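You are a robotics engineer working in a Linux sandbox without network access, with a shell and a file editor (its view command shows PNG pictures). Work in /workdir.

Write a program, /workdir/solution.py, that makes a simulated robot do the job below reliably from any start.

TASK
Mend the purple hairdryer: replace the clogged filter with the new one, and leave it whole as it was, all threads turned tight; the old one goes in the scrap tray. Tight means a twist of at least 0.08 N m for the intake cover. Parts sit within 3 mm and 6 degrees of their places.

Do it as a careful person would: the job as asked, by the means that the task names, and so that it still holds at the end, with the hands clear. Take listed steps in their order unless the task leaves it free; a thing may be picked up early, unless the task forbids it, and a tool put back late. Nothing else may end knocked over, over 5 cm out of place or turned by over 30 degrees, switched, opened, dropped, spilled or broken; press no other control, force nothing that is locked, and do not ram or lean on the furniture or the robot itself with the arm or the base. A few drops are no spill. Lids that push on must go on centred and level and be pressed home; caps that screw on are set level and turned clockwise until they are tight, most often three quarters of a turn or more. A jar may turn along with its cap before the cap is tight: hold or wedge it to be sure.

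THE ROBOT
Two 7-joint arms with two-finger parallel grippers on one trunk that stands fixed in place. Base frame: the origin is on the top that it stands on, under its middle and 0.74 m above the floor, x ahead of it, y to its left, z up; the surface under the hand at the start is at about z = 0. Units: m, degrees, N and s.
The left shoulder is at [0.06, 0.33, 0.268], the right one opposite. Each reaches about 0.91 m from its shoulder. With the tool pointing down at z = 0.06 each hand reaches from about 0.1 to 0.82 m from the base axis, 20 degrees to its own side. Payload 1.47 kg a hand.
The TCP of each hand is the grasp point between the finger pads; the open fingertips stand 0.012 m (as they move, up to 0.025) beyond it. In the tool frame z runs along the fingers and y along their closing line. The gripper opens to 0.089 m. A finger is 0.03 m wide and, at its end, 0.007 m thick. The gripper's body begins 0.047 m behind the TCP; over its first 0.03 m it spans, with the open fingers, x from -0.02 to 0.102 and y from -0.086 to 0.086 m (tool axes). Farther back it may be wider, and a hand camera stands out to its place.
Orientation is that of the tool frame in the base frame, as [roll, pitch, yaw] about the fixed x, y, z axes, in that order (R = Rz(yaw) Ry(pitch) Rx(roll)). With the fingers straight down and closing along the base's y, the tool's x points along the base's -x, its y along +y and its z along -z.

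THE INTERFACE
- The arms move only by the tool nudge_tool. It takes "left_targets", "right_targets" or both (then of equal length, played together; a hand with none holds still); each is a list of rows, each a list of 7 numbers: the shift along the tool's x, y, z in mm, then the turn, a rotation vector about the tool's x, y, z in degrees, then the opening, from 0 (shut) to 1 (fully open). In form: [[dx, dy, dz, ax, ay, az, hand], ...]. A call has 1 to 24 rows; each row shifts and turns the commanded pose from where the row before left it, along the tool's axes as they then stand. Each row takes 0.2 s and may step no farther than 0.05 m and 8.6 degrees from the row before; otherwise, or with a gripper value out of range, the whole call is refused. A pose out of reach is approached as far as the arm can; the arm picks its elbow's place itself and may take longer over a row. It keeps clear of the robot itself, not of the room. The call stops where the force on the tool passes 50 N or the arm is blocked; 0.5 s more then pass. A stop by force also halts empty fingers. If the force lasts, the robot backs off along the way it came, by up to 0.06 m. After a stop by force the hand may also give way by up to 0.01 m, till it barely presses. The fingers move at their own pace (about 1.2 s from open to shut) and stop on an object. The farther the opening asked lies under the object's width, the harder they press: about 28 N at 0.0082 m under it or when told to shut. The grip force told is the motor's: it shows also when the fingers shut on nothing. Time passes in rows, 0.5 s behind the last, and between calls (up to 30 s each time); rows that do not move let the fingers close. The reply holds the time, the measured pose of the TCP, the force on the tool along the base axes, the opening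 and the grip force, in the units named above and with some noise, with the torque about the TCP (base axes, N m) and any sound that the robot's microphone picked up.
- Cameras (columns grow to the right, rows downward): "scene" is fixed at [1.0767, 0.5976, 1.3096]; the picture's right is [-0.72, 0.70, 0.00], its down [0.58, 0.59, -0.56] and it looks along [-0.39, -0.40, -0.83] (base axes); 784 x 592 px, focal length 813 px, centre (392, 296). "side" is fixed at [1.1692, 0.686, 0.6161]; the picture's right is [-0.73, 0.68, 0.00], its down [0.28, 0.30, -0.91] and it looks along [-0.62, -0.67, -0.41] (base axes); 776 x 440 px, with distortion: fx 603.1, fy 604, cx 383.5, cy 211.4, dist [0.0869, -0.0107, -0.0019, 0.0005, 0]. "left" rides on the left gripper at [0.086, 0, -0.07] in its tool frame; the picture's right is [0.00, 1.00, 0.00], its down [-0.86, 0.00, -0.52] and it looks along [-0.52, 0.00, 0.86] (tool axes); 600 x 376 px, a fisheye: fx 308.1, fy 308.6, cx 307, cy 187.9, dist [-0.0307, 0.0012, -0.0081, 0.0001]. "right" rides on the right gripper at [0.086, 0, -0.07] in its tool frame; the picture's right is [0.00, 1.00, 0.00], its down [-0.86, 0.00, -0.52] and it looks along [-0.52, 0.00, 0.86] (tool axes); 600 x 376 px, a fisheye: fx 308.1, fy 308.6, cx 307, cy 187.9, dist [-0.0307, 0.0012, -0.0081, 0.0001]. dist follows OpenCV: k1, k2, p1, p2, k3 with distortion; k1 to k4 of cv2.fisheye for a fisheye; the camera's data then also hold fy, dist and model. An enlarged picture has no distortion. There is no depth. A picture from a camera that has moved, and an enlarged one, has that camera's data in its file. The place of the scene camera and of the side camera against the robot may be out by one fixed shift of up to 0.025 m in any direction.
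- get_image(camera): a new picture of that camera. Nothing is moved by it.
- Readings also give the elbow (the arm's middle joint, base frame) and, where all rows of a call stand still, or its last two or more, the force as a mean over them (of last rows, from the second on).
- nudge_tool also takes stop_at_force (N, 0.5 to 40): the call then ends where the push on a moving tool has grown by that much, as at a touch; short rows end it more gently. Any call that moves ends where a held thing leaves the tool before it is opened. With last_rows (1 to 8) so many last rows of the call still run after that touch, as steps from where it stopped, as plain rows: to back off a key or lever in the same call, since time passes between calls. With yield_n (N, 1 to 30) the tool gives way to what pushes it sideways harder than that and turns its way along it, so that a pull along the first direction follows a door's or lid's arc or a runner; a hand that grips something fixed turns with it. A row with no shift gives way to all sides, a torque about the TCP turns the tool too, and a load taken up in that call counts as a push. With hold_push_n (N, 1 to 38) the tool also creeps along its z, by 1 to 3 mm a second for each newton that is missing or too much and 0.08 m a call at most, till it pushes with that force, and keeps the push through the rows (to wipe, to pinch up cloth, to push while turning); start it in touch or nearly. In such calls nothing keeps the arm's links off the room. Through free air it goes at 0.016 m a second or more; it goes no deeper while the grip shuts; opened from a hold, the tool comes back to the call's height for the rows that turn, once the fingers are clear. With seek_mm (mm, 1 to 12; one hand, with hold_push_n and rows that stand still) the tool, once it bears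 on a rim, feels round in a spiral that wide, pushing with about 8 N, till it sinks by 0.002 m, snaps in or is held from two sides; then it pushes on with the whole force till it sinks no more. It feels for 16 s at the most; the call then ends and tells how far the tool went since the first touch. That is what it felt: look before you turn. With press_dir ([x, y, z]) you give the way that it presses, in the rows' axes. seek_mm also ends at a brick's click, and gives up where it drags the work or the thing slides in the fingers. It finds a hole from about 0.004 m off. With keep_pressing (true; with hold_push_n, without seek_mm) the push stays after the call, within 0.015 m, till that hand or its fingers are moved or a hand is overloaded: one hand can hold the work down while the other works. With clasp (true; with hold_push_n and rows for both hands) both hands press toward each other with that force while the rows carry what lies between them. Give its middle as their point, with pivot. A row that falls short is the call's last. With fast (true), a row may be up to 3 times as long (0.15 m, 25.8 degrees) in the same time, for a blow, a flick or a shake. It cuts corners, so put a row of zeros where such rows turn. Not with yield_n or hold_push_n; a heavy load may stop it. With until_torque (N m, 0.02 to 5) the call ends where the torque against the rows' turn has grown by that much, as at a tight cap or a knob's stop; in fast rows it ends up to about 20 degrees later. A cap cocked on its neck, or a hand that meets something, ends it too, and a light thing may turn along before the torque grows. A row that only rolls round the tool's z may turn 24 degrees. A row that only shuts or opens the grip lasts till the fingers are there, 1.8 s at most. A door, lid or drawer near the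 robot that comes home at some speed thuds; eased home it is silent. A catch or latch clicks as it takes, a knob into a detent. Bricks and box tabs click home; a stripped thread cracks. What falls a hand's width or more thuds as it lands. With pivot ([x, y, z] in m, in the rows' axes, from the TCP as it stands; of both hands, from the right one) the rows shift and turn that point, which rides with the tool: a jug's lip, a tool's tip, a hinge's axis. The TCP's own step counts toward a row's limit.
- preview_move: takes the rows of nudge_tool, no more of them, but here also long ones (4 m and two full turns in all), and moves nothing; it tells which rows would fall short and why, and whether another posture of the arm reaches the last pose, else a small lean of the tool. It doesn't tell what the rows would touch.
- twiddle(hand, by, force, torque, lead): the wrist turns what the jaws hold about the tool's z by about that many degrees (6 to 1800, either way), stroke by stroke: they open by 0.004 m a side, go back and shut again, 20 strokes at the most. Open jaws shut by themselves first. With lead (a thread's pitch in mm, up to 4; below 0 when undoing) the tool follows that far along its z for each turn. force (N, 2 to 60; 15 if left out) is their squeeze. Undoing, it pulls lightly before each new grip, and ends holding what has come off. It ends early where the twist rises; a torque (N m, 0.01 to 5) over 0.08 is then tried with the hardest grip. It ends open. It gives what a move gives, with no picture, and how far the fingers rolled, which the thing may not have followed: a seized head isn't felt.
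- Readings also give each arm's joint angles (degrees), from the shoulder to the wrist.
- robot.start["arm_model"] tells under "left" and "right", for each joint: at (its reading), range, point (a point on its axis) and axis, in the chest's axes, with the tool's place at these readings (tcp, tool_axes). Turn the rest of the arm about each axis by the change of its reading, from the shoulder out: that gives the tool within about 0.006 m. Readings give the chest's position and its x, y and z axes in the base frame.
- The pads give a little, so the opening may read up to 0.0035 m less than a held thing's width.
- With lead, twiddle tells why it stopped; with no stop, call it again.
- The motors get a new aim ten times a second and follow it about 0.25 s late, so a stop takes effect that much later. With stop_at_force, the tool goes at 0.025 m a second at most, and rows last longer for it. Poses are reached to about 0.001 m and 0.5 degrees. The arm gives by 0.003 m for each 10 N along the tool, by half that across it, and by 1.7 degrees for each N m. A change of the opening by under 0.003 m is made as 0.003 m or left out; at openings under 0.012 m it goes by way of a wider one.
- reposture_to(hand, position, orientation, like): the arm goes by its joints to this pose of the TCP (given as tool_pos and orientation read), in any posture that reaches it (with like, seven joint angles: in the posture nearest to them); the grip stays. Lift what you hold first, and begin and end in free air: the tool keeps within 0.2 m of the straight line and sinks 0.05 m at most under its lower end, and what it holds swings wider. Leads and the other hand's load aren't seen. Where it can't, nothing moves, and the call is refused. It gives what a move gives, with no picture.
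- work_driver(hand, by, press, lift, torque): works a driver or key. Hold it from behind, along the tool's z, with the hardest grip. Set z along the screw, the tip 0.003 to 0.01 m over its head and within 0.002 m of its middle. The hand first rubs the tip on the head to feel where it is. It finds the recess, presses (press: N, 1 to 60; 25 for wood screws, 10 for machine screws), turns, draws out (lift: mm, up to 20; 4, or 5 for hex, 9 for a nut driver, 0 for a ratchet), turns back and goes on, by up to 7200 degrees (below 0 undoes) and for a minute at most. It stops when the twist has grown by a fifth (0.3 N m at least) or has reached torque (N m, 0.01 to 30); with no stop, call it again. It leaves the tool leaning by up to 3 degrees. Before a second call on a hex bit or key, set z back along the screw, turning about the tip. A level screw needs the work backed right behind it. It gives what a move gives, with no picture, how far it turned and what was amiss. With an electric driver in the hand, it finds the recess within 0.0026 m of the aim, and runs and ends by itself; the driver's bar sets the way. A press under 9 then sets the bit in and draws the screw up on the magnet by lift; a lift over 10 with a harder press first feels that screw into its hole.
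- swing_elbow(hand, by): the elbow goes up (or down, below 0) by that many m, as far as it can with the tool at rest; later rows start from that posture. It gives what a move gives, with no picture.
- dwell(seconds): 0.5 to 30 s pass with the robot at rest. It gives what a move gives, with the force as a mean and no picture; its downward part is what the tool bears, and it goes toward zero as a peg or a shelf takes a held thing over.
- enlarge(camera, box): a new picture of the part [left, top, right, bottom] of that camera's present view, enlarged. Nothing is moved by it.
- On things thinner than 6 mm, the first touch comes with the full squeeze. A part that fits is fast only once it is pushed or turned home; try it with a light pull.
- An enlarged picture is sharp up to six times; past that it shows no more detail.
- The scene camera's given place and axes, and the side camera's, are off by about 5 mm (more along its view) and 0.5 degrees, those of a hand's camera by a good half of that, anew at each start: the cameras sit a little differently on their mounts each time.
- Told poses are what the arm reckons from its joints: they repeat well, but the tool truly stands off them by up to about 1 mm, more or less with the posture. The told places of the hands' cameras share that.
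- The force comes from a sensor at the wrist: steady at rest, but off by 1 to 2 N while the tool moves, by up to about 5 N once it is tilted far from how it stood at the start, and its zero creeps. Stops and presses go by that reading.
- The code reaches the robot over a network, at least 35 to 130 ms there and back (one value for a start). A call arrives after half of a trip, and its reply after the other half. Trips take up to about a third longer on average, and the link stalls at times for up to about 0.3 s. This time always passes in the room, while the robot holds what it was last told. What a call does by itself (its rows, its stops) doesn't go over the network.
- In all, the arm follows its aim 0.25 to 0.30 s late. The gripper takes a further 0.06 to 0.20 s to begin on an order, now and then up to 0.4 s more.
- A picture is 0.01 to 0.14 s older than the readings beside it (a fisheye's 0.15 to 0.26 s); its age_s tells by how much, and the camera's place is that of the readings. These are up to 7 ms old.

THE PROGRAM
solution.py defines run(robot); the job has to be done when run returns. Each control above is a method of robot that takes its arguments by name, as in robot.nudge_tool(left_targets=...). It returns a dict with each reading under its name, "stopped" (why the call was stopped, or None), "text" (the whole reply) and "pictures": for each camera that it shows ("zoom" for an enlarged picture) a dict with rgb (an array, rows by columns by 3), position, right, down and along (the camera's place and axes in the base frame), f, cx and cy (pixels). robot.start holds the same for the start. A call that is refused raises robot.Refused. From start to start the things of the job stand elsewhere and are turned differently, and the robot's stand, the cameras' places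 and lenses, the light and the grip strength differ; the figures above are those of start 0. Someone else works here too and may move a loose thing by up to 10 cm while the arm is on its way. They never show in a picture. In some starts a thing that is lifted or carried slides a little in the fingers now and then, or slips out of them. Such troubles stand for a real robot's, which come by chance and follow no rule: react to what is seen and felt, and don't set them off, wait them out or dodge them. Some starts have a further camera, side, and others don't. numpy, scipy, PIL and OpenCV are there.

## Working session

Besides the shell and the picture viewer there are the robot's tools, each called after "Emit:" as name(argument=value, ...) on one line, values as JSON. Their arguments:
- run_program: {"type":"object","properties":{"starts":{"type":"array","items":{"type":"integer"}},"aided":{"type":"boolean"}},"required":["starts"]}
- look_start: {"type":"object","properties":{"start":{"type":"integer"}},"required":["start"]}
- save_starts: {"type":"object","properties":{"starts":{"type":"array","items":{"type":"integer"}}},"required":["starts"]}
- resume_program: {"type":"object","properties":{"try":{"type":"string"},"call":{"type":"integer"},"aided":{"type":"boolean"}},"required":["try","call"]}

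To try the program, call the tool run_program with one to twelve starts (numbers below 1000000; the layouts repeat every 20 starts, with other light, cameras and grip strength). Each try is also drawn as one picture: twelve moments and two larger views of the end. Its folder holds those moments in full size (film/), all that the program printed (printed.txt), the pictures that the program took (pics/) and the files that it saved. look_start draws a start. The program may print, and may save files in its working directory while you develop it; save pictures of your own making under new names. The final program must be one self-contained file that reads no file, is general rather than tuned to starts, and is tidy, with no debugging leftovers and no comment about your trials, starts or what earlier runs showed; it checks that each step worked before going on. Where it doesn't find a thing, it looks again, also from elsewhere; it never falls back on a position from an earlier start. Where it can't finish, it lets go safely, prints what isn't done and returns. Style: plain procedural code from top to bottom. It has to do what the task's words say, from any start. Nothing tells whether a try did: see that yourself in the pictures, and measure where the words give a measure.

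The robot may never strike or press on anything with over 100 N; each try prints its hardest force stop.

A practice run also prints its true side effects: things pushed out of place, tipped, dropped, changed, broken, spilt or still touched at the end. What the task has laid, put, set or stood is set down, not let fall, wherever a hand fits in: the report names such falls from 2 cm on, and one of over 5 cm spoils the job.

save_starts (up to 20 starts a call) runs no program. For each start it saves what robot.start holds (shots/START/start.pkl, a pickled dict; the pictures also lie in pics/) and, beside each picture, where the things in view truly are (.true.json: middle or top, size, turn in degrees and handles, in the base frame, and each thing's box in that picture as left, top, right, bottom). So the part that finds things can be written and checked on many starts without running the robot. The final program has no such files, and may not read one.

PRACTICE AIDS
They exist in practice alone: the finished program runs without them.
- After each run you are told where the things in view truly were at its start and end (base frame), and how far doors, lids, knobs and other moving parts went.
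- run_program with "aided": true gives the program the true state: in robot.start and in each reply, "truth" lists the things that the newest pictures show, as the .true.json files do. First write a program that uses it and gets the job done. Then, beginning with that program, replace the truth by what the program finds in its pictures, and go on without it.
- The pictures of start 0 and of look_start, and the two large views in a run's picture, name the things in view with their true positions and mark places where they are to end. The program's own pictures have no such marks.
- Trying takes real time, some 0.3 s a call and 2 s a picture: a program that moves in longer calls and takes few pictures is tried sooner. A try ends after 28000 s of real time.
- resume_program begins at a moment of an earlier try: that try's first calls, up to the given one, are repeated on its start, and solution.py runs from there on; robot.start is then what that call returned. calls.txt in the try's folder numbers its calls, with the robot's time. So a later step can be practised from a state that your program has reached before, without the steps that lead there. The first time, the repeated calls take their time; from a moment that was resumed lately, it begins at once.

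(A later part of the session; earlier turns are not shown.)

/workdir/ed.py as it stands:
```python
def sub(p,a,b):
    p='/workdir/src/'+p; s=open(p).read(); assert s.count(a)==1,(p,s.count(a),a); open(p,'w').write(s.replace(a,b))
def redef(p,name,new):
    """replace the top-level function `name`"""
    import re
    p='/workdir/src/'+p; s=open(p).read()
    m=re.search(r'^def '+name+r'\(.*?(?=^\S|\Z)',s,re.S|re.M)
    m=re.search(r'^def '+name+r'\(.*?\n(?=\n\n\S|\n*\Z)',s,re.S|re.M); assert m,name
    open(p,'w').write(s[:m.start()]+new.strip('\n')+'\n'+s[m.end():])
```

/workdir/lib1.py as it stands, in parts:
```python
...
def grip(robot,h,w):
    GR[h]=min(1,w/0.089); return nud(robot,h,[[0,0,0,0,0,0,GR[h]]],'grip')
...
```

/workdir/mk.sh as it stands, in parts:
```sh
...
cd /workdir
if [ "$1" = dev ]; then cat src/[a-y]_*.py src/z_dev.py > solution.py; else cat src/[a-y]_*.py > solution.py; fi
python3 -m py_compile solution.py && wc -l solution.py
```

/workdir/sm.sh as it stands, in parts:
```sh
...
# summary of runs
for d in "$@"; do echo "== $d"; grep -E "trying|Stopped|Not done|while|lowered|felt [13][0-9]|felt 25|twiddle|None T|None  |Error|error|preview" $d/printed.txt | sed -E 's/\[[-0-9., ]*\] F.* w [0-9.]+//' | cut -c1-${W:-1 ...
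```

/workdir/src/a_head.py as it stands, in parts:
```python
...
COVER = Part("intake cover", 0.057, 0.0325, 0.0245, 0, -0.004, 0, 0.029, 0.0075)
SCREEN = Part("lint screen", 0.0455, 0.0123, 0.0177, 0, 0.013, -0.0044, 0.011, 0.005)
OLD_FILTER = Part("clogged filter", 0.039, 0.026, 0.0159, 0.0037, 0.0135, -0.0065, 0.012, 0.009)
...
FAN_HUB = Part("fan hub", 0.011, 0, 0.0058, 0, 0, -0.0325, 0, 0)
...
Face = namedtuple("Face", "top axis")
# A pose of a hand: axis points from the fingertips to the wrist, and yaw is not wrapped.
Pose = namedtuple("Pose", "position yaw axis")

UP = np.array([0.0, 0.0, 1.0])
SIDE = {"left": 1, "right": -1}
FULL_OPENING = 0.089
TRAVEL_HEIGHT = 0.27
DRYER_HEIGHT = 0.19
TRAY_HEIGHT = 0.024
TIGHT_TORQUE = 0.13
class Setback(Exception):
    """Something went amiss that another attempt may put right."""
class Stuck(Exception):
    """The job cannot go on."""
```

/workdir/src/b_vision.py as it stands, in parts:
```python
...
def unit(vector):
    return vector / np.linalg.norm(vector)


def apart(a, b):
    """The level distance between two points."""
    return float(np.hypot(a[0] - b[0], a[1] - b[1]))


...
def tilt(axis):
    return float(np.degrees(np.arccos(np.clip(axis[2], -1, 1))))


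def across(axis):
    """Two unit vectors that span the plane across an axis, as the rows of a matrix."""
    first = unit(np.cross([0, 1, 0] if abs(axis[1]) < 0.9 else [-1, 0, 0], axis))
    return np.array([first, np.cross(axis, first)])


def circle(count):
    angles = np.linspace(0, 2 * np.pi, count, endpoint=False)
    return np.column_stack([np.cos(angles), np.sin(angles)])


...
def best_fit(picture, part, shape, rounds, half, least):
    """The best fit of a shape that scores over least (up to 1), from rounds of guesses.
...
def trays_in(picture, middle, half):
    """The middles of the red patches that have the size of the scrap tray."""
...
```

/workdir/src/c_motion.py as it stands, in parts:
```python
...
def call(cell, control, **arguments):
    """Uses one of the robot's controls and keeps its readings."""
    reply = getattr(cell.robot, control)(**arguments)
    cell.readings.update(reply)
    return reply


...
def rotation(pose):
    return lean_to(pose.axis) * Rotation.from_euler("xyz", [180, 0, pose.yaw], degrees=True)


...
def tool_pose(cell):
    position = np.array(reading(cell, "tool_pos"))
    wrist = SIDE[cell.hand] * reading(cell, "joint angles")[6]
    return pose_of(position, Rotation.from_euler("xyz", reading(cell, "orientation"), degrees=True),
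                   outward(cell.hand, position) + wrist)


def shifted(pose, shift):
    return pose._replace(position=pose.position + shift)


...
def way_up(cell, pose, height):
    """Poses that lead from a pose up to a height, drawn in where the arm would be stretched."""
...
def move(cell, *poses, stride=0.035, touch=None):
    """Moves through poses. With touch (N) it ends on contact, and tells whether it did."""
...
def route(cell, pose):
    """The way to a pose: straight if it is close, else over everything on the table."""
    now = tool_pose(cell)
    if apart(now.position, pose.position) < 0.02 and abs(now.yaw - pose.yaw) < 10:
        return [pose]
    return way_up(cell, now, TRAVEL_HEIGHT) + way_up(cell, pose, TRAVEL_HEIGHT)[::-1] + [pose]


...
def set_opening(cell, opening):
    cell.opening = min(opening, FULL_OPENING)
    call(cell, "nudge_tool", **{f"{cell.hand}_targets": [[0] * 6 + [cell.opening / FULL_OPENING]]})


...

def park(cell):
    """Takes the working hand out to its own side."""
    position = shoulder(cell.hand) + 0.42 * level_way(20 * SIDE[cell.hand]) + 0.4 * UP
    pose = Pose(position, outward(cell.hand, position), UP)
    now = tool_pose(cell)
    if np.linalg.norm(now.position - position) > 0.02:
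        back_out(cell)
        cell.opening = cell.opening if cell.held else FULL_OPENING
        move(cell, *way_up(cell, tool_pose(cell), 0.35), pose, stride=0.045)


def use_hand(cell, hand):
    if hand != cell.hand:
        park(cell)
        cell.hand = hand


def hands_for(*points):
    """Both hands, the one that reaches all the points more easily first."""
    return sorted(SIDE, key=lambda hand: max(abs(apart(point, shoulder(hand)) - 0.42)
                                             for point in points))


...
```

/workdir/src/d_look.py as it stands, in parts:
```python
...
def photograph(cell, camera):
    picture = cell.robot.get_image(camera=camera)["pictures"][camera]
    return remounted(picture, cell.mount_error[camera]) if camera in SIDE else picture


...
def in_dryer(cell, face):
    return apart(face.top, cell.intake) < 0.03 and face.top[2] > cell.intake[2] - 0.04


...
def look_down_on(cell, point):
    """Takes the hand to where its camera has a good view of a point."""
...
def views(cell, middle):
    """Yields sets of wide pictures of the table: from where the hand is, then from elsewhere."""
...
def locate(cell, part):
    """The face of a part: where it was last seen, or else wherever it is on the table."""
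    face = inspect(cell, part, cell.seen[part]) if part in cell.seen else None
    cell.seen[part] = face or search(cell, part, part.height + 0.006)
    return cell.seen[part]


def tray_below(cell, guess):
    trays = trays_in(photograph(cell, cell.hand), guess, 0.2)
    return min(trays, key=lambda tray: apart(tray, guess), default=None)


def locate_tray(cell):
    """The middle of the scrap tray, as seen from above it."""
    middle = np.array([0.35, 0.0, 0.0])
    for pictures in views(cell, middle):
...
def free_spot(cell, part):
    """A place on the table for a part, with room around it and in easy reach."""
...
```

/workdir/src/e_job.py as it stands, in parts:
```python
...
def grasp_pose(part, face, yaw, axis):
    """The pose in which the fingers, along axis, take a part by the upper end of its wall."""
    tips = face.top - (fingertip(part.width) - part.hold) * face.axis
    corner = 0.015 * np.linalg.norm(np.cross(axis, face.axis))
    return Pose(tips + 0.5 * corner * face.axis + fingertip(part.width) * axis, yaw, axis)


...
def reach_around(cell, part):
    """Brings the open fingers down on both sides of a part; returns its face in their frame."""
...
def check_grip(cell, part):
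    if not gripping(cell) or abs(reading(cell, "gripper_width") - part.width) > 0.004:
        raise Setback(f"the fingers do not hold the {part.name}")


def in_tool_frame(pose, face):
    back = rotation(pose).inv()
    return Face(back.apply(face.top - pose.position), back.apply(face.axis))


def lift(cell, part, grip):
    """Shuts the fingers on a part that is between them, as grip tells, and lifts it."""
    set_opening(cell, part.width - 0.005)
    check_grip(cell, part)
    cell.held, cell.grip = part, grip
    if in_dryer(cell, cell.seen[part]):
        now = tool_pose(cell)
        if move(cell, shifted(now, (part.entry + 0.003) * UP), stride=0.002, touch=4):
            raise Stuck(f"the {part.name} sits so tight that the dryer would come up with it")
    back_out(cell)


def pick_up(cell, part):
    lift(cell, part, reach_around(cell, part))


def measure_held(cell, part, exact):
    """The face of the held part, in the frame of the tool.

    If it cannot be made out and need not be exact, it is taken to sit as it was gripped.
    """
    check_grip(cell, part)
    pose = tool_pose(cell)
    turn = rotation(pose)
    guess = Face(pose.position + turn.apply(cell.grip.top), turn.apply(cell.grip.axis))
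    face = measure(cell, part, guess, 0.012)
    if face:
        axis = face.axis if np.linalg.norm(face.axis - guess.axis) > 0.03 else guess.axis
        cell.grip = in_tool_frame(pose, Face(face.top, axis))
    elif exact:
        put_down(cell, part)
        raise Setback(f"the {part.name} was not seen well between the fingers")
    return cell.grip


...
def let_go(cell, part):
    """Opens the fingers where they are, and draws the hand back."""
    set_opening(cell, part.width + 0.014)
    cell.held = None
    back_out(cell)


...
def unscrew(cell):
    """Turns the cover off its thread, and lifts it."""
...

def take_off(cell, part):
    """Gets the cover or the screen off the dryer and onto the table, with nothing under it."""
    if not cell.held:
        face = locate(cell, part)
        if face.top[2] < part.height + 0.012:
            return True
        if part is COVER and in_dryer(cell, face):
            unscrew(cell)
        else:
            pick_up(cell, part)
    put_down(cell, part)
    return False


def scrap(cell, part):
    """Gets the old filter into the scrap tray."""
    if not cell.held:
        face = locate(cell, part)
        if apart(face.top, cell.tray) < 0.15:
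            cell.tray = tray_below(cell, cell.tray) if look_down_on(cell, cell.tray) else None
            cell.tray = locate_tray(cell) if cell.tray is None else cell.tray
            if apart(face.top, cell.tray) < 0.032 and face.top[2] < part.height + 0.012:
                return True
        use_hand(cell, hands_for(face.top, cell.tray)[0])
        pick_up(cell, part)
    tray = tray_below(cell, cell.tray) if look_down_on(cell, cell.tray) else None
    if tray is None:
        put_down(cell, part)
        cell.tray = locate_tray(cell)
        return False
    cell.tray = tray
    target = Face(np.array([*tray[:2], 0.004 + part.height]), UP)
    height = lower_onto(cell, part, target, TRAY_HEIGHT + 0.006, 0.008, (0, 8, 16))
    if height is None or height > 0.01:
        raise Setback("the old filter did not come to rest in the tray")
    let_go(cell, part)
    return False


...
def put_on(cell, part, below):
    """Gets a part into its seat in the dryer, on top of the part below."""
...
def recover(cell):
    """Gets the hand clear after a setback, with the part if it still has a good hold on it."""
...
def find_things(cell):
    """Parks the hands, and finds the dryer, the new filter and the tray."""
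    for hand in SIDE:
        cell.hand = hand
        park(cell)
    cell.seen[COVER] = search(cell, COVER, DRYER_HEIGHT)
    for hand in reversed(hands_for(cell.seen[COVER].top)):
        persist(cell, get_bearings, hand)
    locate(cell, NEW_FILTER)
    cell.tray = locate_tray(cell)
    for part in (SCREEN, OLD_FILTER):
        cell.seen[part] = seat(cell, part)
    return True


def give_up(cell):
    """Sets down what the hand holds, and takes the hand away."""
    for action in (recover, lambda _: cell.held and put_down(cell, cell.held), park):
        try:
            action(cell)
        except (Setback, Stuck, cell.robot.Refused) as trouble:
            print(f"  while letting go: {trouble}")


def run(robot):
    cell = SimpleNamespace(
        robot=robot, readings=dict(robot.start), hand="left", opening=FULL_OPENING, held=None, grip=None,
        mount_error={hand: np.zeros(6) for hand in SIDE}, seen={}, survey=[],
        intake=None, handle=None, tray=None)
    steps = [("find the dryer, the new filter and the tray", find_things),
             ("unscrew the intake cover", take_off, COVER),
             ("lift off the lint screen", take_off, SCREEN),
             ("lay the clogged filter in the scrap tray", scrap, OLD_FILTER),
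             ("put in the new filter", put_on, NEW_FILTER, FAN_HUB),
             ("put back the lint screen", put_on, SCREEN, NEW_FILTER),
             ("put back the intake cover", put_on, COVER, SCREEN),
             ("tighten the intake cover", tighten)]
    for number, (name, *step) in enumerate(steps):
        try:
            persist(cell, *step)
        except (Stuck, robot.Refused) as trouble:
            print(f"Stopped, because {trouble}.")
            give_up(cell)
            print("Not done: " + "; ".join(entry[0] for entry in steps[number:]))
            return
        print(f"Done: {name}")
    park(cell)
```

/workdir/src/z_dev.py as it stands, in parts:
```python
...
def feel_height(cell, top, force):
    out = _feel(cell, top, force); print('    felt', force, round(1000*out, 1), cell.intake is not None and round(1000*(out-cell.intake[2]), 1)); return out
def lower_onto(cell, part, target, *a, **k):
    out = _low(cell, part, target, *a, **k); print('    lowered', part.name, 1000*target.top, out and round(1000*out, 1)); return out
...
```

```bash
cd /workdir && cat src/b_vision.py
```

```text
# ---------------------------------------------------------------- geometry

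def unit(vector):
    return vector / np.linalg.norm(vector)


def apart(a, b):
    """The level distance between two points."""
    return float(np.hypot(a[0] - b[0], a[1] - b[1]))


def bearing(vector):
    return float(np.degrees(np.arctan2(vector[1], vector[0])))


def level_way(angle):
    return np.array([np.cos(np.radians(angle)), np.sin(np.radians(angle)), 0.0])


def wrap(angle):
    return (angle + 180) % 360 - 180


def tilt(axis):
    return float(np.degrees(np.arccos(np.clip(axis[2], -1, 1))))


def across(axis):
    """Two unit vectors that span the plane across an axis, as the rows of a matrix."""
    first = unit(np.cross([0, 1, 0] if abs(axis[1]) < 0.9 else [-1, 0, 0], axis))
    return np.array([first, np.cross(axis, first)])


def circle(count):
    angles = np.linspace(0, 2 * np.pi, count, endpoint=False)
    return np.column_stack([np.cos(angles), np.sin(angles)])


def camera_axes(picture):
    return np.column_stack([picture["right"], picture["down"], picture["along"]])


def remounted(picture, error):
    """The picture with its camera shifted and turned by error, in the camera's own axes."""
    axes = camera_axes(picture)
    right, down, along = (axes @ Rotation.from_rotvec(error[3:]).as_matrix()).T
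    position = picture["position"] + axes @ error[:3]
    return dict(picture, position=position, right=right, down=down, along=along)


def project(picture, points):
    """The pixels at which a picture shows points of the base frame."""
    local = (points - picture["position"]) @ camera_axes(picture)
    depth = np.maximum(local[..., 2], 1e-3)
    x, y = local[..., 0] / depth, local[..., 1] / depth
    r2 = x * x + y * y + 1e-12
    if picture.get("model") == "fisheye":
        angle = np.minimum(np.arctan(np.sqrt(r2)), 1.3)
        gain = angle * np.polyval([*picture["dist"][::-1], 1], angle ** 2) / np.sqrt(r2)
    elif "dist" in picture:
        gain = np.polyval([*picture["dist"][1::-1], 1], np.minimum(r2, 1))
    else:
        gain = 1
    return np.stack([picture["cx"] + picture["f"] * gain * x,
                     picture["cy"] + picture.get("fy", picture["f"]) * gain * y], axis=-1)


def on_plane(picture, pixels, face):
    """Where the pixels of an enlarged picture lie on the plane of a face."""
    rays = np.column_stack([(pixels - [picture["cx"], picture["cy"]]) / picture["f"],
                            np.ones(len(pixels))]) @ camera_axes(picture).T
    lengths = (face.top - picture["position"]) @ face.axis / (rays @ face.axis)
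    return picture["position"] + rays * lengths[:, None]


def pixels_per_metre(picture, point):
    return picture["f"] / max((point - picture["position"]) @ picture["along"], 0.03)


def sample(image, picture, points, outside=np.nan):
    """The values of an image at a two-dimensional array of points."""
    pixels = project(picture, points).astype(np.float32)
    return cv2.remap(image.astype(np.float32), pixels, None, cv2.INTER_LINEAR,
                     borderValue=(outside,) * 3)


def plane_grid(face, half, step):
    """A square grid of points on the plane of a face."""
    ticks = np.arange(-half, half + step / 2, step)
    return face.top + np.stack(np.meshgrid(ticks, ticks), axis=-1) @ across(face.axis)


# ---------------------------------------------------------------- finding parts in pictures

def blur(image, sigma):
    return cv2.GaussianBlur(image, (0, 0), max(sigma, 0.5))


def disc(diameter):
    size = 2 * max(int(diameter / 2), 1) + 1
    return cv2.getStructuringElement(cv2.MORPH_ELLIPSE, (size, size))


def brightness(rgb):
    return np.log(rgb.astype(np.float32).mean(axis=-1) + 15)


def warmth(rgb):
    """How much a colour leans to yellow or brown: about 0 for grey and 0.5 for gold."""
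    return (np.minimum(rgb[..., 0], 1.25 * rgb[..., 1]) - rgb[..., 2]) / (rgb[..., 0] + 10.0)


def ring_response(view, radius, edge, contrast):
    """For each pixel of a view, how much of a circle about it runs along an edge (0 to 1).

    An edge of 0 accepts both polarities.
    """
    dy, dx = np.gradient(blur(view, 1.0))
    norm = np.hypot(dx, dy) + contrast
    dx, dy = np.nan_to_num(dx / norm), np.nan_to_num(dy / norm)
    y, x = np.mgrid[-int(radius) - 3:int(radius) + 4, -int(radius) - 3:int(radius) + 4]
    weight = np.exp(-0.5 * (np.hypot(x, y) - radius) ** 2)
    weight /= weight.sum()
    angle = np.arctan2(y, x)
    if edge == 0:
        dx, dy, angle = dx * dx - dy * dy, 2 * dx * dy, 2 * angle
    return (edge or 1) * (cv2.filter2D(dx, -1, weight * np.cos(angle))
                          + cv2.filter2D(dy, -1, weight * np.sin(angle)))


def candidates(picture, part, middle, half):
    """Scores and places of what looks like an upright part with its top as high as middle."""
    step = 0.002
    grid = plane_grid(Face(middle, UP), half, step)
    rgb = sample(blur(picture["rgb"], 0.4 * step * pixels_per_metre(picture, middle)),
                 picture, grid)
    light = brightness(rgb)
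    warm = blur(np.nan_to_num(warmth(rgb)), 0.006 / step)
    if part is COVER:
        score = ring_response(light, part.ring / step, -1, 0.05) + np.minimum(warm, 0.3)
    elif part is NEW_FILTER:
        score = ring_response(light, part.width / 2 / step, -1, 0.03) - np.maximum(warm - 0.2, 0)
    else:
        score = ring_response(light, (part.width / 2 - 0.001) / step, 0, 0.01)
        score += np.minimum(warm, 0.3) if part is OLD_FILTER else 0.2 - np.abs(warm)
    peaks = (score >= cv2.dilate(score, np.ones((21, 21)))) & (score > 0.3)
    return list(zip(score[peaks], grid[peaks]))


def likeliest(pictures, part, middle, half):
    """The places where pictures may show a part, the most likely first."""
    found = [candidates(picture, part, middle, half) for picture in pictures]
    ranked = []
    for own in found:
        for score, place in own:
            support = sum(max([s for s, p in other if apart(p, place) < 0.035], default=0) ** 2
                          for other in found)
            ranked.append((score + support / len(found), place))
    places = []
    for _, place in sorted(ranked, key=lambda entry: -entry[0])[:30]:
        if all(apart(place, other) > 0.04 for other in places):
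            places.append(place)
    return places


def mesh_outline(light, scale):
    """An image that is bright inside the hull of the largest patch of the screen's holes."""
    holes = cv2.morphologyEx(light, cv2.MORPH_BLACKHAT, disc(0.0015 * scale)) > 0.14
    _, _, stats, middles = cv2.connectedComponentsWithStats(holes.astype(np.uint8))
    longest = stats[:, 2:4].max(axis=1) / scale
    middles = middles[(longest < 0.0016) & (stats[:, 4] / scale ** 2 > 1.2e-7)]
    gaps = np.linalg.norm(middles[:, None] - middles, axis=-1) / scale
    middles = middles[(gaps < 0.0026).sum(axis=1) >= 5]
    outline = np.zeros(light.shape, np.uint8)
    if len(middles) > 200:
        middles = middles[np.linalg.norm(middles - np.median(middles, axis=0), axis=1)
                          < 0.023 * scale]
        hull = cv2.convexHull(np.round(middles * 16).astype(np.int32))
        cv2.fillPoly(outline, [hull], 255, cv2.LINE_AA, shift=4)
    return outline.astype(np.float32) / 255


def edge_image(picture, part, shape, scale):
    """An image, of one or three channels, in which a shape of a part stands out."""
    rgb = blur(picture["rgb"].astype(np.float32), 0.00012 * scale)
    if shape != "ring":
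        return rgb + 15
    if part is SCREEN:
        image = 100 * mesh_outline(brightness(rgb), scale)
    elif part is COVER:
        gold = np.maximum(rgb[..., :2].min(axis=-1) - rgb[..., 2], 0)
        image = cv2.morphologyEx(gold, cv2.MORPH_CLOSE, disc(0.003 * scale))
    else:
        image = cv2.morphologyEx(rgb.mean(axis=-1), cv2.MORPH_OPEN, disc(0.004 * scale))
    return image + 15


def contour(picture, part, shape, face):
    """Points on the edges that a picture shows of a part, and their normals in the picture.

    The shape is "ring" for the circle on its top face, "outline" for its whole body, and
    "head" for the upper end of a filter whose foot is hidden.
    """
    spokes = circle(90) @ across(face.axis)
    sight = picture["position"] - face.top
    radius, foot = part.width / 2, part.height
    wall = spokes @ sight > radius
    top, bottom = sight @ face.axis > 0, sight @ face.axis < -foot
    # Each arc has a radius, a depth under the top, a rounding, and the spokes on which it shows.
    arcs = [(part.ring, 0, 0, np.full(90, top))] if shape == "ring" or part.collar else []
    if shape != "ring":
        arcs += [(radius - BEVEL, BEVEL, BEVEL, wall != top)]
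    if shape == "outline":
        arcs += [(radius - BEVEL, foot - BEVEL, BEVEL, wall != bottom)]
    if shape != "ring" and part.collar and top:
        arcs += [(radius - BEVEL, part.collar - BEVEL, BEVEL, wall), (radius - 0.0007, 0, 0, wall)]
    if shape == "outline" and part.collar and top:
        arcs += [(radius - 0.0007, foot - part.collar, 0, wall)]
    points, ways = [], []
    for arc_radius, depth, rounding, shown in arcs:
        arc = face.top + arc_radius * spokes[shown] - depth * face.axis
        ways.append(np.cross(face.axis, spokes[shown]))
        out = np.cross(ways[-1], sight)
        out *= np.sign(np.sum(out * spokes[shown], axis=1, keepdims=True))
        points.append(arc + rounding * out / np.linalg.norm(out, axis=1, keepdims=True))
    if shape == "outline" and 60 < tilt(face.axis) < 120:
        depths = np.arange(0.002, foot - 0.001, 0.0015)[:, None]
        for spoke in spokes[wall != np.roll(wall, 1)]:
            points.append(face.top + radius * spoke - depths * face.axis)
            ways.append(0 * depths + face.axis)
    points, ways = np.concatenate(points), np.concatenate(ways)
    along = project(picture, points + 1e-4 * ways) - project(picture, points)
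    return points, along[:, ::-1] * [1, -1] / np.linalg.norm(along, axis=1, keepdims=True)


def edge_directions(image, shrink):
    """Per pixel of a shrunk image, twice the angle of its edge as a complex number up to 1 long."""
    small = cv2.resize(image, None, fx=shrink, fy=shrink, interpolation=cv2.INTER_AREA)
    dy, dx = np.gradient(np.atleast_3d(blur(np.log(small), 0.8)), axis=(0, 1))
    doubled = ((dx + 1j * dy) ** 2).mean(axis=-1)
    return doubled / (np.abs(doubled) + 0.012 ** 2)


def match(directions, pixels, normals):
    """For each shift of a contour, given about the origin, how much of it runs along edges."""
    reach = int(np.abs(pixels).max()) + 2
    kernel = np.zeros((2 * reach + 1,) * 2, complex)
    columns, rows = np.round(pixels).astype(int).T + reach
    np.add.at(kernel, (rows, columns), (normals @ [1, 1j]) ** 2 / len(pixels))
    return sum(cv2.filter2D(take(directions), -1, take(kernel), borderType=cv2.BORDER_CONSTANT)
               for take in (np.real, np.imag))


def middle_of(part, face):
    return face.top - part.height / 2 * face.axis


def rough_fits(image, picture, part, shape, guesses, half):
    """Shifts each guess across the picture to where it fits best; the best fits come first."""
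    shrink = min(1400 / pixels_per_metre(picture, guesses[0].top), 1)
    directions = edge_directions(image, shrink)
    pixels = np.stack(np.indices(directions.shape)[::-1], axis=-1)
    fits = []
    for guess in guesses:
        points, normals = contour(picture, part, shape, guess)
        origin, scale = project(picture, guess.top), pixels_per_metre(picture, guess.top)
        score = match(directions, (project(picture, points) - origin) * shrink, normals)
        shifts = ((pixels + 0.5) / shrink - 0.5 - origin) / scale
        score[np.linalg.norm(shifts, axis=-1) > 1.3 * half] = -1
        shift = shifts.reshape(-1, 2)[score.argmax()] @ camera_axes(picture).T[:2]
        fits.append((score.max(), Face(guess.top + shift, guess.axis)))
    return [face for _, face in sorted(fits, key=lambda fit: -fit[0])]


def nearest_edges(image, pixels, normals, scale, window):
    """Which pixels of a contour have an edge along their normal, and where those edges are."""
    offsets = np.arange(-window, window, 0.0001)
    lines = pixels[:, None] + normals[:, None] * scale * offsets[:, None]
    sideways = (normals[:, ::-1] * [1, -1])[:, None] * scale
    profiles = np.mean([cv2.remap(image, (lines + side * sideways).astype(np.float32), None,
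                                  cv2.INTER_LINEAR, borderMode=cv2.BORDER_REPLICATE)
                        for side in np.linspace(-0.0006, 0.0006, 5)], axis=0)
    profiles = np.atleast_3d(cv2.GaussianBlur(profiles, (9, 1), 1.2))
    slopes = np.gradient(profiles, axis=1) / profiles.mean(axis=1, keepdims=True)
    slopes = np.sqrt((slopes ** 2).mean(axis=-1))
    peaks = (slopes >= cv2.dilate(slopes, np.ones((1, 7)))) & (slopes > 0.004)
    scores = peaks * slopes / (slopes + 0.015) * np.exp(-(offsets / window) ** 2)
    rows = np.flatnonzero(peaks.any(axis=1))
    return rows, lines[rows, scores.argmax(axis=1)[rows]]


def refine(image, picture, part, shape, face):
    """Fits a shape to the edges near a first guess.

    Returns the face, the pixels of the edges that lie on it, and their share of the shape.
    """
    for window in (0.0016, 0.001, 0.0007, 0.0006):
        points, normals = contour(picture, part, shape, face)
        scale = pixels_per_metre(picture, face.top)
        rows, found = nearest_edges(image, project(picture, points), normals, scale, window)

        def turn(change):
            return Rotation.from_rotvec(change[3:] @ across(face.axis) / 20)

        def misses(change):
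            moved = face.top + change[:3] / 1000 + turn(change).apply(points - face.top)
            gaps = ((project(picture, moved[rows]) - found) * normals[rows]).sum(axis=1)
            return np.r_[1000 * gaps / scale, change / 30]

        fit = least_squares(misses, np.zeros(5), loss="cauchy", f_scale=200 * window, max_nfev=20)
        face = Face(face.top + fit.x[:3] / 1000, turn(fit.x).apply(face.axis))
    found = found[np.abs(fit.fun[:-5]) < 0.25]
    return face, found, len(found) / len(points)


def agreement(image, picture, part, shape, face):
    """How much of a fitted shape runs along edges of the image, up to 1."""
    shrink = min(3000 / pixels_per_metre(picture, face.top), 1)
    directions = edge_directions(image, shrink)
    points, normals = contour(picture, part, shape, face)
    pixels = np.round((project(picture, points) + 0.5) * shrink - 0.5).astype(int)
    columns, rows = np.clip(pixels, 0, np.array(directions.shape[::-1]) - 1).T
    return float(np.real(directions[rows, columns] * np.conj(normals @ [1, 1j]) ** 2).mean())


def looks_like(picture, part, face):
    """Whether the colours on a fitted top face are those of the part."""
    def band(inner, outer):
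        spokes = circle(60) @ across(face.axis)
        points = face.top + spokes[:, None] * np.linspace(inner, outer, 12)[:, None]
        return sample(picture["rgb"], picture, points, outside=0).reshape(-1, 3)

    middle = band(0.003, 0.0145)
    warm = np.median(warmth(middle))
    light = brightness(middle).reshape(60, 12)
    grain = np.percentile(np.abs(np.diff(light, axis=1)), 85)
    if part is COVER:
        return warm > 0.12 and grain > 0.15
    if part is OLD_FILTER:
        return warm > 0.08 and grain < 0.1 and np.median(light) < np.log(170)
    if part is NEW_FILTER:
        return warm < 0.25 and grain < 0.1 and np.median(light) > np.log(60)
    if part is FAN_HUB:
        hub, fan = (np.median(brightness(band(*radii))) for radii in ((0, 0.004), (0.008, 0.011)))
        return hub - fan > 0.3
    return True


def best_fit(picture, part, shape, rounds, half, least):
    """The best fit of a shape that scores over least (up to 1), from rounds of guesses.

    A later round has to do clearly better. Returns the face and the pixels of its edges, or
    twice None.
    """
    image = edge_image(picture, part, shape, pixels_per_metre(picture, rounds[0][0].top))
    best = None, None
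    for guesses in rounds:
        for start in guesses[:1] + rough_fits(image, picture, part, shape, guesses, half)[:4]:
            face, pixels, share = refine(image, picture, part, shape, start)
            score = share * agreement(image, picture, part, shape, face)
            if (score > least and np.linalg.norm(face.top - start.top) < 0.04
                    and looks_like(picture, part, face)):
                best, least = (face, pixels), score
                SCORE[:] = score, share
        least += 0.12 if best[0] else 0
        if least > 0.9:
            break
    return best


def fit_face(picture, part, guess, half, sunk=False, hinge=None):
    """Fits a part that is about upright, within half of a guess, to an enlarged picture.

    A part between the fingers can only have turned about their closing line, the hinge; as
    it is close and seen whole, it has to fit better.
    """
    shape = "ring" if not part.collar else "head" if sunk else "outline"
    sight = guess.top - picture["position"]
    tops = [guess.top + share * sight for share in (0, -0.03, 0.03, -0.06, 0.06)]
    if hinge is None:
        leaning = [Face(guess.top, unit(guess.axis + np.tan(np.radians(angle)) * way))
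                   for angle, count in ((6, 6), (14, 8), (26, 12), (39, 12))
                   for way in circle(count) @ across(guess.axis)]
    else:
        turns = Rotation.from_rotvec(np.outer(np.arange(-30, 31, 3), hinge), degrees=True)
        leaning = [Face(top, axis) for top in tops[:3] for axis in turns.apply(guess.axis)]
    rounds = [[Face(top, guess.axis) for top in tops], leaning]
    return best_fit(picture, part, shape, rounds, half, 0.4 if hinge is not None else 0.2 if sunk else 0.27)


SCORE = [0, 0]


def ring_misses(picture, pixels, face, radius):
    return np.linalg.norm(on_plane(picture, pixels, face) - face.top, axis=1) - radius


def at_height(picture, face, height):
    """A face, moved along the line of sight to a height that is known."""
    sight = face.top - picture["position"]
    return Face(face.top + sight * (height - face.top[2]) / sight[2], face.axis)


def trays_in(picture, middle, half):
    """The middles of the red patches that have the size of the scrap tray."""
    step = 0.002
    grid = plane_grid(Face(np.array([*middle[:2], 0.7 * TRAY_HEIGHT]), UP), half, step)
    rgb = sample(blur(picture["rgb"], 0.7), picture, grid, outside=0)
    red = (rgb[..., 0] > 1.45 * rgb[..., 1:].max(axis=-1) + 8).astype(np.uint8)
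    red = cv2.morphologyEx(red, cv2.MORPH_CLOSE, disc(5))
    trays = []
    for outline in cv2.findContours(red, cv2.RETR_EXTERNAL, cv2.CHAIN_APPROX_NONE)[0]:
        (column, row), sides, _ = cv2.minAreaRect(outline)
        filled = cv2.contourArea(cv2.convexHull(outline)) > 0.8 * sides[0] * sides[1]
        if filled and 0.075 < min(sides) * step and max(sides) * step < 0.135:
            trays.append(grid[round(row), round(column)])
    return trays


def handle_way(pictures, intake):
    """The level direction in which the dryer's purple handle points."""
    ways = np.column_stack([circle(72), np.zeros(72)])
    points = intake - 0.045 * UP + ways[:, None] * np.linspace(0.05, 0.095, 10)[:, None]
    votes = np.zeros(72)
    for picture in pictures:
        rgb = sample(picture["rgb"], picture, points, outside=0)
        votes += (np.minimum(rgb[..., 0], rgb[..., 2]) > 1.2 * rgb[..., 1] + 5).mean(axis=1)
    return ways[np.argmax(sum(np.roll(votes, shift) for shift in range(-2, 3)))]


def free_room(picture, grid, step):
    """For each point of a grid on the table, how far a hand camera sees it bare all round.

    Room on the green table counts less than room on the grey service board.
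    """
    rgb = blur(picture["rgb"].astype(np.float32), 1.5)
    slopes = np.gradient(np.log(rgb + 15), axis=(0, 1))
    bare = (np.hypot(*slopes).max(axis=-1) < 0.02) & (rgb.mean(axis=-1) > 30)
    bare[int(0.62 * len(bare)):] = False
    bare = sample(cv2.erode(bare.astype(np.uint8), disc(3)), picture, grid, outside=0) > 0.5
    room = cv2.distanceTransform(np.pad(bare, 1).astype(np.uint8), cv2.DIST_L2, 5)[1:-1, 1:-1]
    red, green, blue = np.moveaxis(sample(rgb, picture, grid, outside=0), -1, 0)
    return step * room * np.where(green > 0.555 * (red + blue), 0.5, 1.0)
```

```bash
cd /workdir && cat e1.py; ls runs; grep -h twiddle runs/022_start3/printed.txt | cut -c1-600; cat refit.py
```

```text
def mkcell(robot, hand, opening, held=None):
    cell = SimpleNamespace(robot=robot, readings=dict(robot.start), hand=hand, opening=opening, held=held)
    call(cell,'dwell',seconds=0.5); return cell
def tell(cell,tag,name='new filter'):
    r=call(cell,'dwell',seconds=0.5); h=cell.hand
    cell.robot.enlarge(camera=h, box=[200,120,420,340]); x=_T[name]; d=_T['purple hairdryer']
    print('OFF',tag, 1000*tool_pose(cell).position, r[h+'_ft_force'], r[h+'_wrist_torque'], x['centre'], x['foot_top_z'], x['tilt'], d['centre'], d['tilt'], r['time_s'])
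def _run(robot):
    cell = mkcell(robot,'right',0.07)
    def state(tag):
        robot.get_image(camera='scene'); robot.get_image(camera=cell.hand)
        x=_T.get('clogged filter'); s=_T['lint screen']
        print('OFF',tag,'filter',x and (x['centre'],x['tilt']),'screen',s['centre'],s['tilt'],reading(cell,'ft_force'),reading(cell,'gripper_width'),reading(cell,'grasp_force'), tool_pose(cell).position*1000, np.round(reading(cell,'joint angles')))
    set_opening(cell,0.03); cell.held=SCREEN; back_out(cell)
    M=np.array([0.42,0,0.36]); Y=np.array([0,1.,0])
    pr=Pose(M-(0.013+0.0283)*Y,90,-Y)
    move(cell, Pose(M-0.12*Y,90,UP), shifted(pr,-0.03*Y), pr); settle(cell,pr); state('giver')
    cell.hand='left'; cell.opening=0.06
    pl=Pose(M+0.0135*Y,0,Y)
    move(cell, Pose(M+0.2*Y,0,UP), shifted(pl,0.08*Y)); state('taker near')
    move(cell, shifted(pl,0.03*Y)); state('taker nearer')
    move(cell, pl, stride=0.005); settle(cell,pl); state('taker in')
    set_opening(cell,0.028); state('shut')
    for i in range(10):
        call(cell,'nudge_tool',left_targets=[[0,0,-2.5,0,0,0,cell.opening/FULL_OPENING]]); call(cell,'dwell',seconds=0.5); state(i)
002_start5
003_start5
004_start5
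005_start5
006_start5
007_start5
008_start5
009_start5
010_start0
011_start0
012_start0
013_start0
014_start0
015_start0
015_start4
016_start4
017_start4
018_start4
019_start4
020_start1
020_start2
020_start3
020_start4
020_start6
020_start7
021_start4
022_start10
022_start11
022_start12
022_start13
022_start14
022_start15
022_start3
022_start5
022_start8
022_start9
023_start15
024_start15
025_start15
026_start15
027_start15
    # 76 twiddle left [0.5538, 0.0634, 0.1952] F [-0.4, 0.3, 0.0] T [-0.05, -0.01, 0.0] w 0.0563 ['fingers rolled: -640.0', 'strokes: 5', 'stopped: it has come off its thread and is still held']
    # 315 twiddle left [0.5532, 0.0643, 0.1854] F [-0.3, -0.2, 0.7] T [0.03, -0.04, 0.0] w 0.0711 ['fingers rolled: 542.0', 'strokes: 6', 'stopped: the twist at the wrist rose to the torque asked for']
import os,time,sys,pickle,glob,json
exec(open('src/a_head.py').read()+open('src/b_vision.py').read())
np.set_printoptions(precision=1,suppress=True,linewidth=200)
PARTS={p.name:p for p in (COVER,SCREEN,OLD_FILTER,NEW_FILTER,FAN_HUB)}
def cases(run):
    files={}
    for f in sorted(glob.glob(f'{run}/pics/*zoom.json')):
        if 'true' in f: continue
        j=json.load(open(f)); files.setdefault((round(j['f']),round(j['cx']),round(j['cy'])),[]).append((np.array(j['position']),f))
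    last=''
    for e in pickle.load(open(f'{run}/fits.pkl','rb')):
        n,p,name,guess,half,face,tr,T=e[:8]
        k=(round(p['f']),round(p['cx']),round(p['cy']))
        ks=[q for q in files if max(abs(a-b) for a,b in zip(q,k))<=1]
        fs=sorted(f for q in ks for pos,f in files[q] if np.linalg.norm(pos-p['position'])<0.012)
        fs=[f for f in fs if f>last] or fs[-1:]
        if not fs: continue
        last=fs[0]; p=dict(p,rgb=cv2.imread(last[:-4]+'png')[:,:,::-1].copy())
        sunk=e[8] if len(e)>8 else 0.17<guess[0][2]<0.19
        p['hinge']=e[9] if len(e)>9 else p['right'] if half==0.012 else None
        yield last[:-5],p,PARTS[name],Face(*guess),half,sunk,face and Face(*face),tr,T
if __name__=='__main__':
  OUT=[]
  for run in sys.argv[2:]:
    for f,p,part,guess,half,sunk,old,tr,T in cases(run):
        if sys.argv[1] not in part.name and sys.argv[1]!='all': continue
        if os.environ.get('ONLY') and f[-8:-5] not in os.environ['ONLY']: continue
        t=time.time(); face,px=fit_face(p,part,guess,half,sunk,p['hinge']); t=time.time()-t
        txt=''
        if len(OUT)<16 and sys.argv[1]!='all':
            im=p['rgb'].copy()
            if face:
                for q in project(p,contour(p,part,'ring' if not part.collar else 'head' if sunk else 'outline',face)[0]): cv2.circle(im,(int(q[0]),int(q[1])),2,(255,0,0),-1)
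                for q in px: cv2.circle(im,(int(q[0]),int(q[1])),2,(0,255,0),-1)
            cv2.putText(im,f[5:8]+' '+f[-8:-5],(5,25),0,0.8,(255,255,0),2); OUT.append(cv2.resize(im,(400,400),interpolation=cv2.INTER_AREA))
        if face and tr and part is not FAN_HUB: txt=f"err {1000*(face.top-[*tr['centre'][:2],tr['foot_top_z'][1]])} truetilt {tr['tilt']}"
        print(f[5:8],f[-8:-5],part.name,'sunk' if sunk else '',f"d={np.linalg.norm(p['position']-guess.top):.2f}",face and f'{1000*face.top} tilt {tilt(face.axis):.1f} n {len(px)} q {SCORE[0]:.2f} sh {SCORE[1]:.2f}',txt,f'{t:.1f}s')
  if OUT:
    OUT+=[0*OUT[0]]*(-len(OUT)%4); cv2.imwrite('m.png',np.vstack([np.hstack(OUT[i:i+4]) for i in range(0,len(OUT),4)])[...,::-1])
```

```bash
cd /workdir && cp -r src src_v2 && cat > p1.py <<'EOF'
from ed import *
sub('a_head.py','''Pose = namedtuple("Pose", "position yaw axis")
''','''Pose = namedtuple("Pose", "position yaw axis")
# The opening asked of a hand, the part that it holds, and that part's face in the tool's frame.
Hold = namedtuple("Hold", "opening held grip")
''')
sub('a_head.py','''TRAVEL_HEIGHT = 0.27
''','''TRAVEL_HEIGHT = 0.27
MEETING_POINT = np.array([0.42, 0.0, 0.36])
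''')
redef('c_motion.py','back_out','''
def straightened(pose):
    """For a hand that is held level: an upright pose behind it, and a level one on the way."""
    return Pose(pose.position + 0.16 * pose.axis, pose.yaw, UP), shifted(pose, 0.06 * pose.axis)


def back_out(cell):
    """Draws the hand back along its fingers, and then up to the height for travelling."""
    now = tool_pose(cell)
    if tilt(now.axis) > 60:
        move(cell, *straightened(now)[::-1])
    elif now.position[2] < TRAVEL_HEIGHT - 0.01:
        clear = shifted(now, 0.04 * now.axis)
        move(cell, clear, *way_up(cell, clear, TRAVEL_HEIGHT), stride=0.025)
''')
redef('c_motion.py','use_hand','''
def switch_hands(cell):
    """Makes the idle hand the working one. Both stay where they are, with what they hold."""
    working = Hold(cell.opening, cell.held, cell.grip)
    cell.opening, cell.held, cell.grip = cell.idle
    cell.idle = working
    cell.hand = "left" if cell.hand == "right" else "right"


def use_hand(cell, hand):
    if hand != cell.hand:
        park(cell)
        switch_hands(cell)
''')
redef('d_look.py','tray_below','''
def tray_below(cell, guess):
    """Looks at a guess from above. Returns the middle of the tray if that is near."""
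    if not look_down_on(cell, guess):
        return None
    trays = trays_in(photograph(cell, cell.hand), guess, 0.2)
    return min(trays, key=lambda tray: apart(tray, guess), default=None)
''')
redef('d_look.py','locate_tray','''
def search_tray(cell):
    middle = np.array([0.35, 0.0, 0.0])
    for pictures in views(cell, middle):
        guesses = [tray for picture in pictures for tray in trays_in(picture, middle, 0.55)]
        for guess in sorted(guesses, key=np.linalg.norm)[:3]:
            use_hand(cell, hands_for(guess, cell.intake)[0])
            tray = tray_below(cell, guess)
            if tray is not None:
                return tray
    raise Stuck("the scrap tray is nowhere to be seen")


def locate_tray(cell):
    """The middle of the scrap tray: where it was last seen, or else wherever it is."""
    tray = None if cell.tray is None else tray_below(cell, cell.tray)
    cell.tray = search_tray(cell) if tray is None else tray
    return cell.tray
''')
sub('b_vision.py','''    if hinge is None:
        leaning = [Face(guess.top, unit(guess.axis + np.tan(np.radians(angle)) * way))
                   for angle, count in ((6, 6), (14, 8), (26, 12), (39, 12))
                   for way in circle(count) @ across(guess.axis)]
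    else:
        turns = Rotation.from_rotvec(np.outer(np.arange(-30, 31, 3), hinge), degrees=True)
        leaning = [Face(top, axis) for top in tops[:3] for axis in turns.apply(guess.axis)]
    rounds = [[Face(top, guess.axis) for top in tops], leaning]
    return best_fit(picture, part, shape, rounds, half, 0.4 if hinge is not None else 0.2 if sunk else 0.27)
''','''    if hinge is None:
        straight, least = UP, 0.2 if sunk else 0.27
        leaning = [guess] + [Face(guess.top, unit(UP + np.tan(np.radians(angle)) * way))
                             for angle, count in ((6, 6), (14, 8), (26, 12), (39, 12))
                             for way in circle(count) @ across(UP)]
    else:
        straight, least = guess.axis, 0.4
        turns = Rotation.from_rotvec(np.outer(np.arange(-30, 31, 3), hinge), degrees=True)
        leaning = [Face(top, axis) for top in tops[:3] for axis in turns.apply(guess.axis)]
    rounds = [[Face(top, straight) for top in tops], leaning]
    return best_fit(picture, part, shape, rounds, half, least)
''')
sub('e_job.py','''def lift(cell, part, grip):
    """Shuts the fingers on a part that is between them, as grip tells, and lifts it."""
    set_opening(cell, part.width - 0.005)
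    check_grip(cell, part)
    cell.held, cell.grip = part, grip
''','''def in_base_frame(pose, face):
    turn = rotation(pose)
    return Face(pose.position + turn.apply(face.top), turn.apply(face.axis))


def grasp(cell, part, grip):
    """Shuts the fingers on a part that is between them, as grip tells."""
    set_opening(cell, part.width - 0.005)
    check_grip(cell, part)
    cell.held, cell.grip = part, grip


def lift(cell, part, grip):
    grasp(cell, part, grip)
''')
sub('e_job.py','''    turn = rotation(pose)
    guess = Face(pose.position + turn.apply(cell.grip.top), turn.apply(cell.grip.axis))
''','''    guess = in_base_frame(pose, cell.grip)
''')
redef('e_job.py','put_down','''
def lower_onto_table(cell, part):
    """Lowers the held part where the table is free; returns how far above it the part bears."""
    target = Face(free_spot(cell, part) + part.height * UP, UP)
    height = lower_onto(cell, part, target, 0.026, 0.012, (0, 10))
    if height is None:
        raise Setback(f"the {part.name} did not come to rest on the table")
    return height


def put_down(cell, part):
    lower_onto_table(cell, part)
    let_go(cell, part)


def empty_hands(cell):
    """Sets down what either hand holds."""
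    if cell.held:
        put_down(cell, cell.held)
    if cell.idle.held:
        park(cell)
        switch_hands(cell)
        put_down(cell, cell.held)


def holding(cell, part):
    """Whether the working hand holds a part. Whatever else is held is set down first."""
    if cell.idle.held or cell.held is not part:
        empty_hands(cell)
    return cell.held is part


def meet(cell, part, face):
    """Holds out a part for the other hand, which grips it and becomes the working one.

    The face to be gripped is given in the tool's frame. The second hand comes level from
    its own side, with its fingers across those of the first.
    """
    side = SIDE[cell.hand]
    pose = Pose(np.zeros(3), -90 * side, np.array([0.0, side, 0.0]))
    pose = shifted(pose, MEETING_POINT - in_base_frame(pose, face).top)
    back_out(cell)
    move(cell, *route(cell, straightened(pose)[0]), straightened(pose)[1], pose)
    check_grip(cell, cell.held)
    face = in_base_frame(tool_pose(cell), face)
    switch_hands(cell)
    cell.opening = min(part.width + 0.025, FULL_OPENING)
    pose = grasp_pose(part, face, 0, face.axis)
    move(cell, *straightened(pose), shifted(pose, 0.03 * pose.axis))
    if move(cell, pose, stride=0.003, touch=5):
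        raise Setback(f"the fingers met something on their way to the {part.name}")
    grasp(cell, part, in_tool_frame(tool_pose(cell), face))


def pull_apart(cell):
    """Has the other hand draw the old filter out of the screen that is held."""
    top, axis = cell.grip
    set_opening(cell, SCREEN.width - 0.01)
    meet(cell, OLD_FILTER, Face(top - (SCREEN.seat - FAN_HUB.seat) * axis, -axis))
    now = tool_pose(cell)
    if move(cell, shifted(now, 0.02 * now.axis), stride=0.002, touch=12):
        let_go(cell, OLD_FILTER)
        raise Setback("the old filter does not come out of the screen")
    park(cell)
    switch_hands(cell)
    back_out(cell)
''')
redef('e_job.py','take_off','''
def take_off(cell, part):
    """Gets the cover or the screen off the dryer and onto the table, with nothing under it."""
    if not holding(cell, part):
        face = locate(cell, part)
        if face.top[2] < part.height + 0.014:
            return True
        if part is COVER and in_dryer(cell, face):
            unscrew(cell)
        else:
            pick_up(cell, part)
    if lower_onto_table(cell, part) > 0.009 and part is SCREEN:
        pull_apart(cell)
    else:
        let_go(cell, part)
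    return False
''')
redef('e_job.py','scrap','''
def scrap(cell, part):
    """Gets the old filter into the scrap tray."""
    if not holding(cell, part):
        face = locate(cell, part)
        if face.top[2] < part.height + 0.014 and apart(face.top, locate_tray(cell)) < 0.032:
            return True
        use_hand(cell, hands_for(face.top, cell.tray)[0])
        pick_up(cell, part)
    target = Face(np.array([*locate_tray(cell)[:2], 0.004 + part.height]), UP)
    if holding(cell, part):
        height = lower_onto(cell, part, target, TRAY_HEIGHT + 0.006, 0.008, (0, 8, 16))
        if height is None or height > 0.01:
            raise Setback("the old filter did not come to rest in the tray")
        let_go(cell, part)
    return False
''')
sub('e_job.py','''    if not cell.held:
        face = locate(cell, part)
        above =''','''    if not holding(cell, part):
        face = locate(cell, part)
        above =''')
redef('e_job.py','tighten','''
def screw_on(cell):
    """Gets the cover onto its thread and turns it tight; if it jams too high, off again."""
    if not put_on(cell, COVER, SCREEN):
        return False
    reach_around(cell, COVER)
    for _ in range(3):
        reply = call(cell, "twiddle", hand=cell.hand, by=1080, lead=2, force=15,
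                     torque=TIGHT_TORQUE)
        if "stopped:" in reply["text"]:
            break
    let_go(cell, COVER)
    above = feel_height(cell, locate(cell, COVER).top, 2) - cell.intake[2]
    if above > 0.0015:
        unscrew(cell)
    return above <= 0.0015 and "rose to the torque asked for" in reply["text"]
''')
sub('e_job.py','''    for hand in SIDE:
        cell.hand = hand
        park(cell)
''','''    park(cell)
    switch_hands(cell)
    park(cell)
''')
sub('e_job.py','''    cell.tray = locate_tray(cell)
    for part''','''    locate_tray(cell)
    for part''')
redef('e_job.py','give_up','''
def give_up(cell):
    """Sets down what the hands hold, and takes them away."""
    for _ in range(4):
        try:
            recover(cell)
            empty_hands(cell)
            park(cell)
            return
        except (Setback, Stuck, cell.robot.Refused) as trouble:
            print(f"  while letting go: {trouble}")
''')
sub('e_job.py','''        robot=robot, readings=dict(robot.start), hand="left", opening=FULL_OPENING, held=None, grip=None,
        mount_error={hand: np.zeros(6) for hand in SIDE}, seen={}, survey=[],
        intake=None, handle=None, tray=None)''','''        robot=robot, readings=dict(robot.start),
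        hand="left", opening=FULL_OPENING, held=None, grip=None,
        idle=Hold(FULL_OPENING, None, None), mount_error={hand: np.zeros(6) for hand in SIDE},
        seen={}, survey=[], intake=None, handle=None, tray=None)''')
sub('e_job.py','''             ("put back the intake cover", put_on, COVER, SCREEN),
             ("tighten the intake cover", tighten)]''','''             ("screw the intake cover on tight", screw_on)]''')
sub('z_dev.py','''def lower_onto(cell, part, target, *a, **k):''','''_pull = pull_apart
def pull_apart(cell):
    print('    PULL APART', _N[0]); _pull(cell); print('    PULLED', _N[0])
def lower_onto(cell, part, target, *a, **k):''')
EOF
python3 p1.py && sed -i 's/|preview"/|preview|PULL"/' sm.sh && ./mk.sh dev
```

```text
1423 solution.py
```

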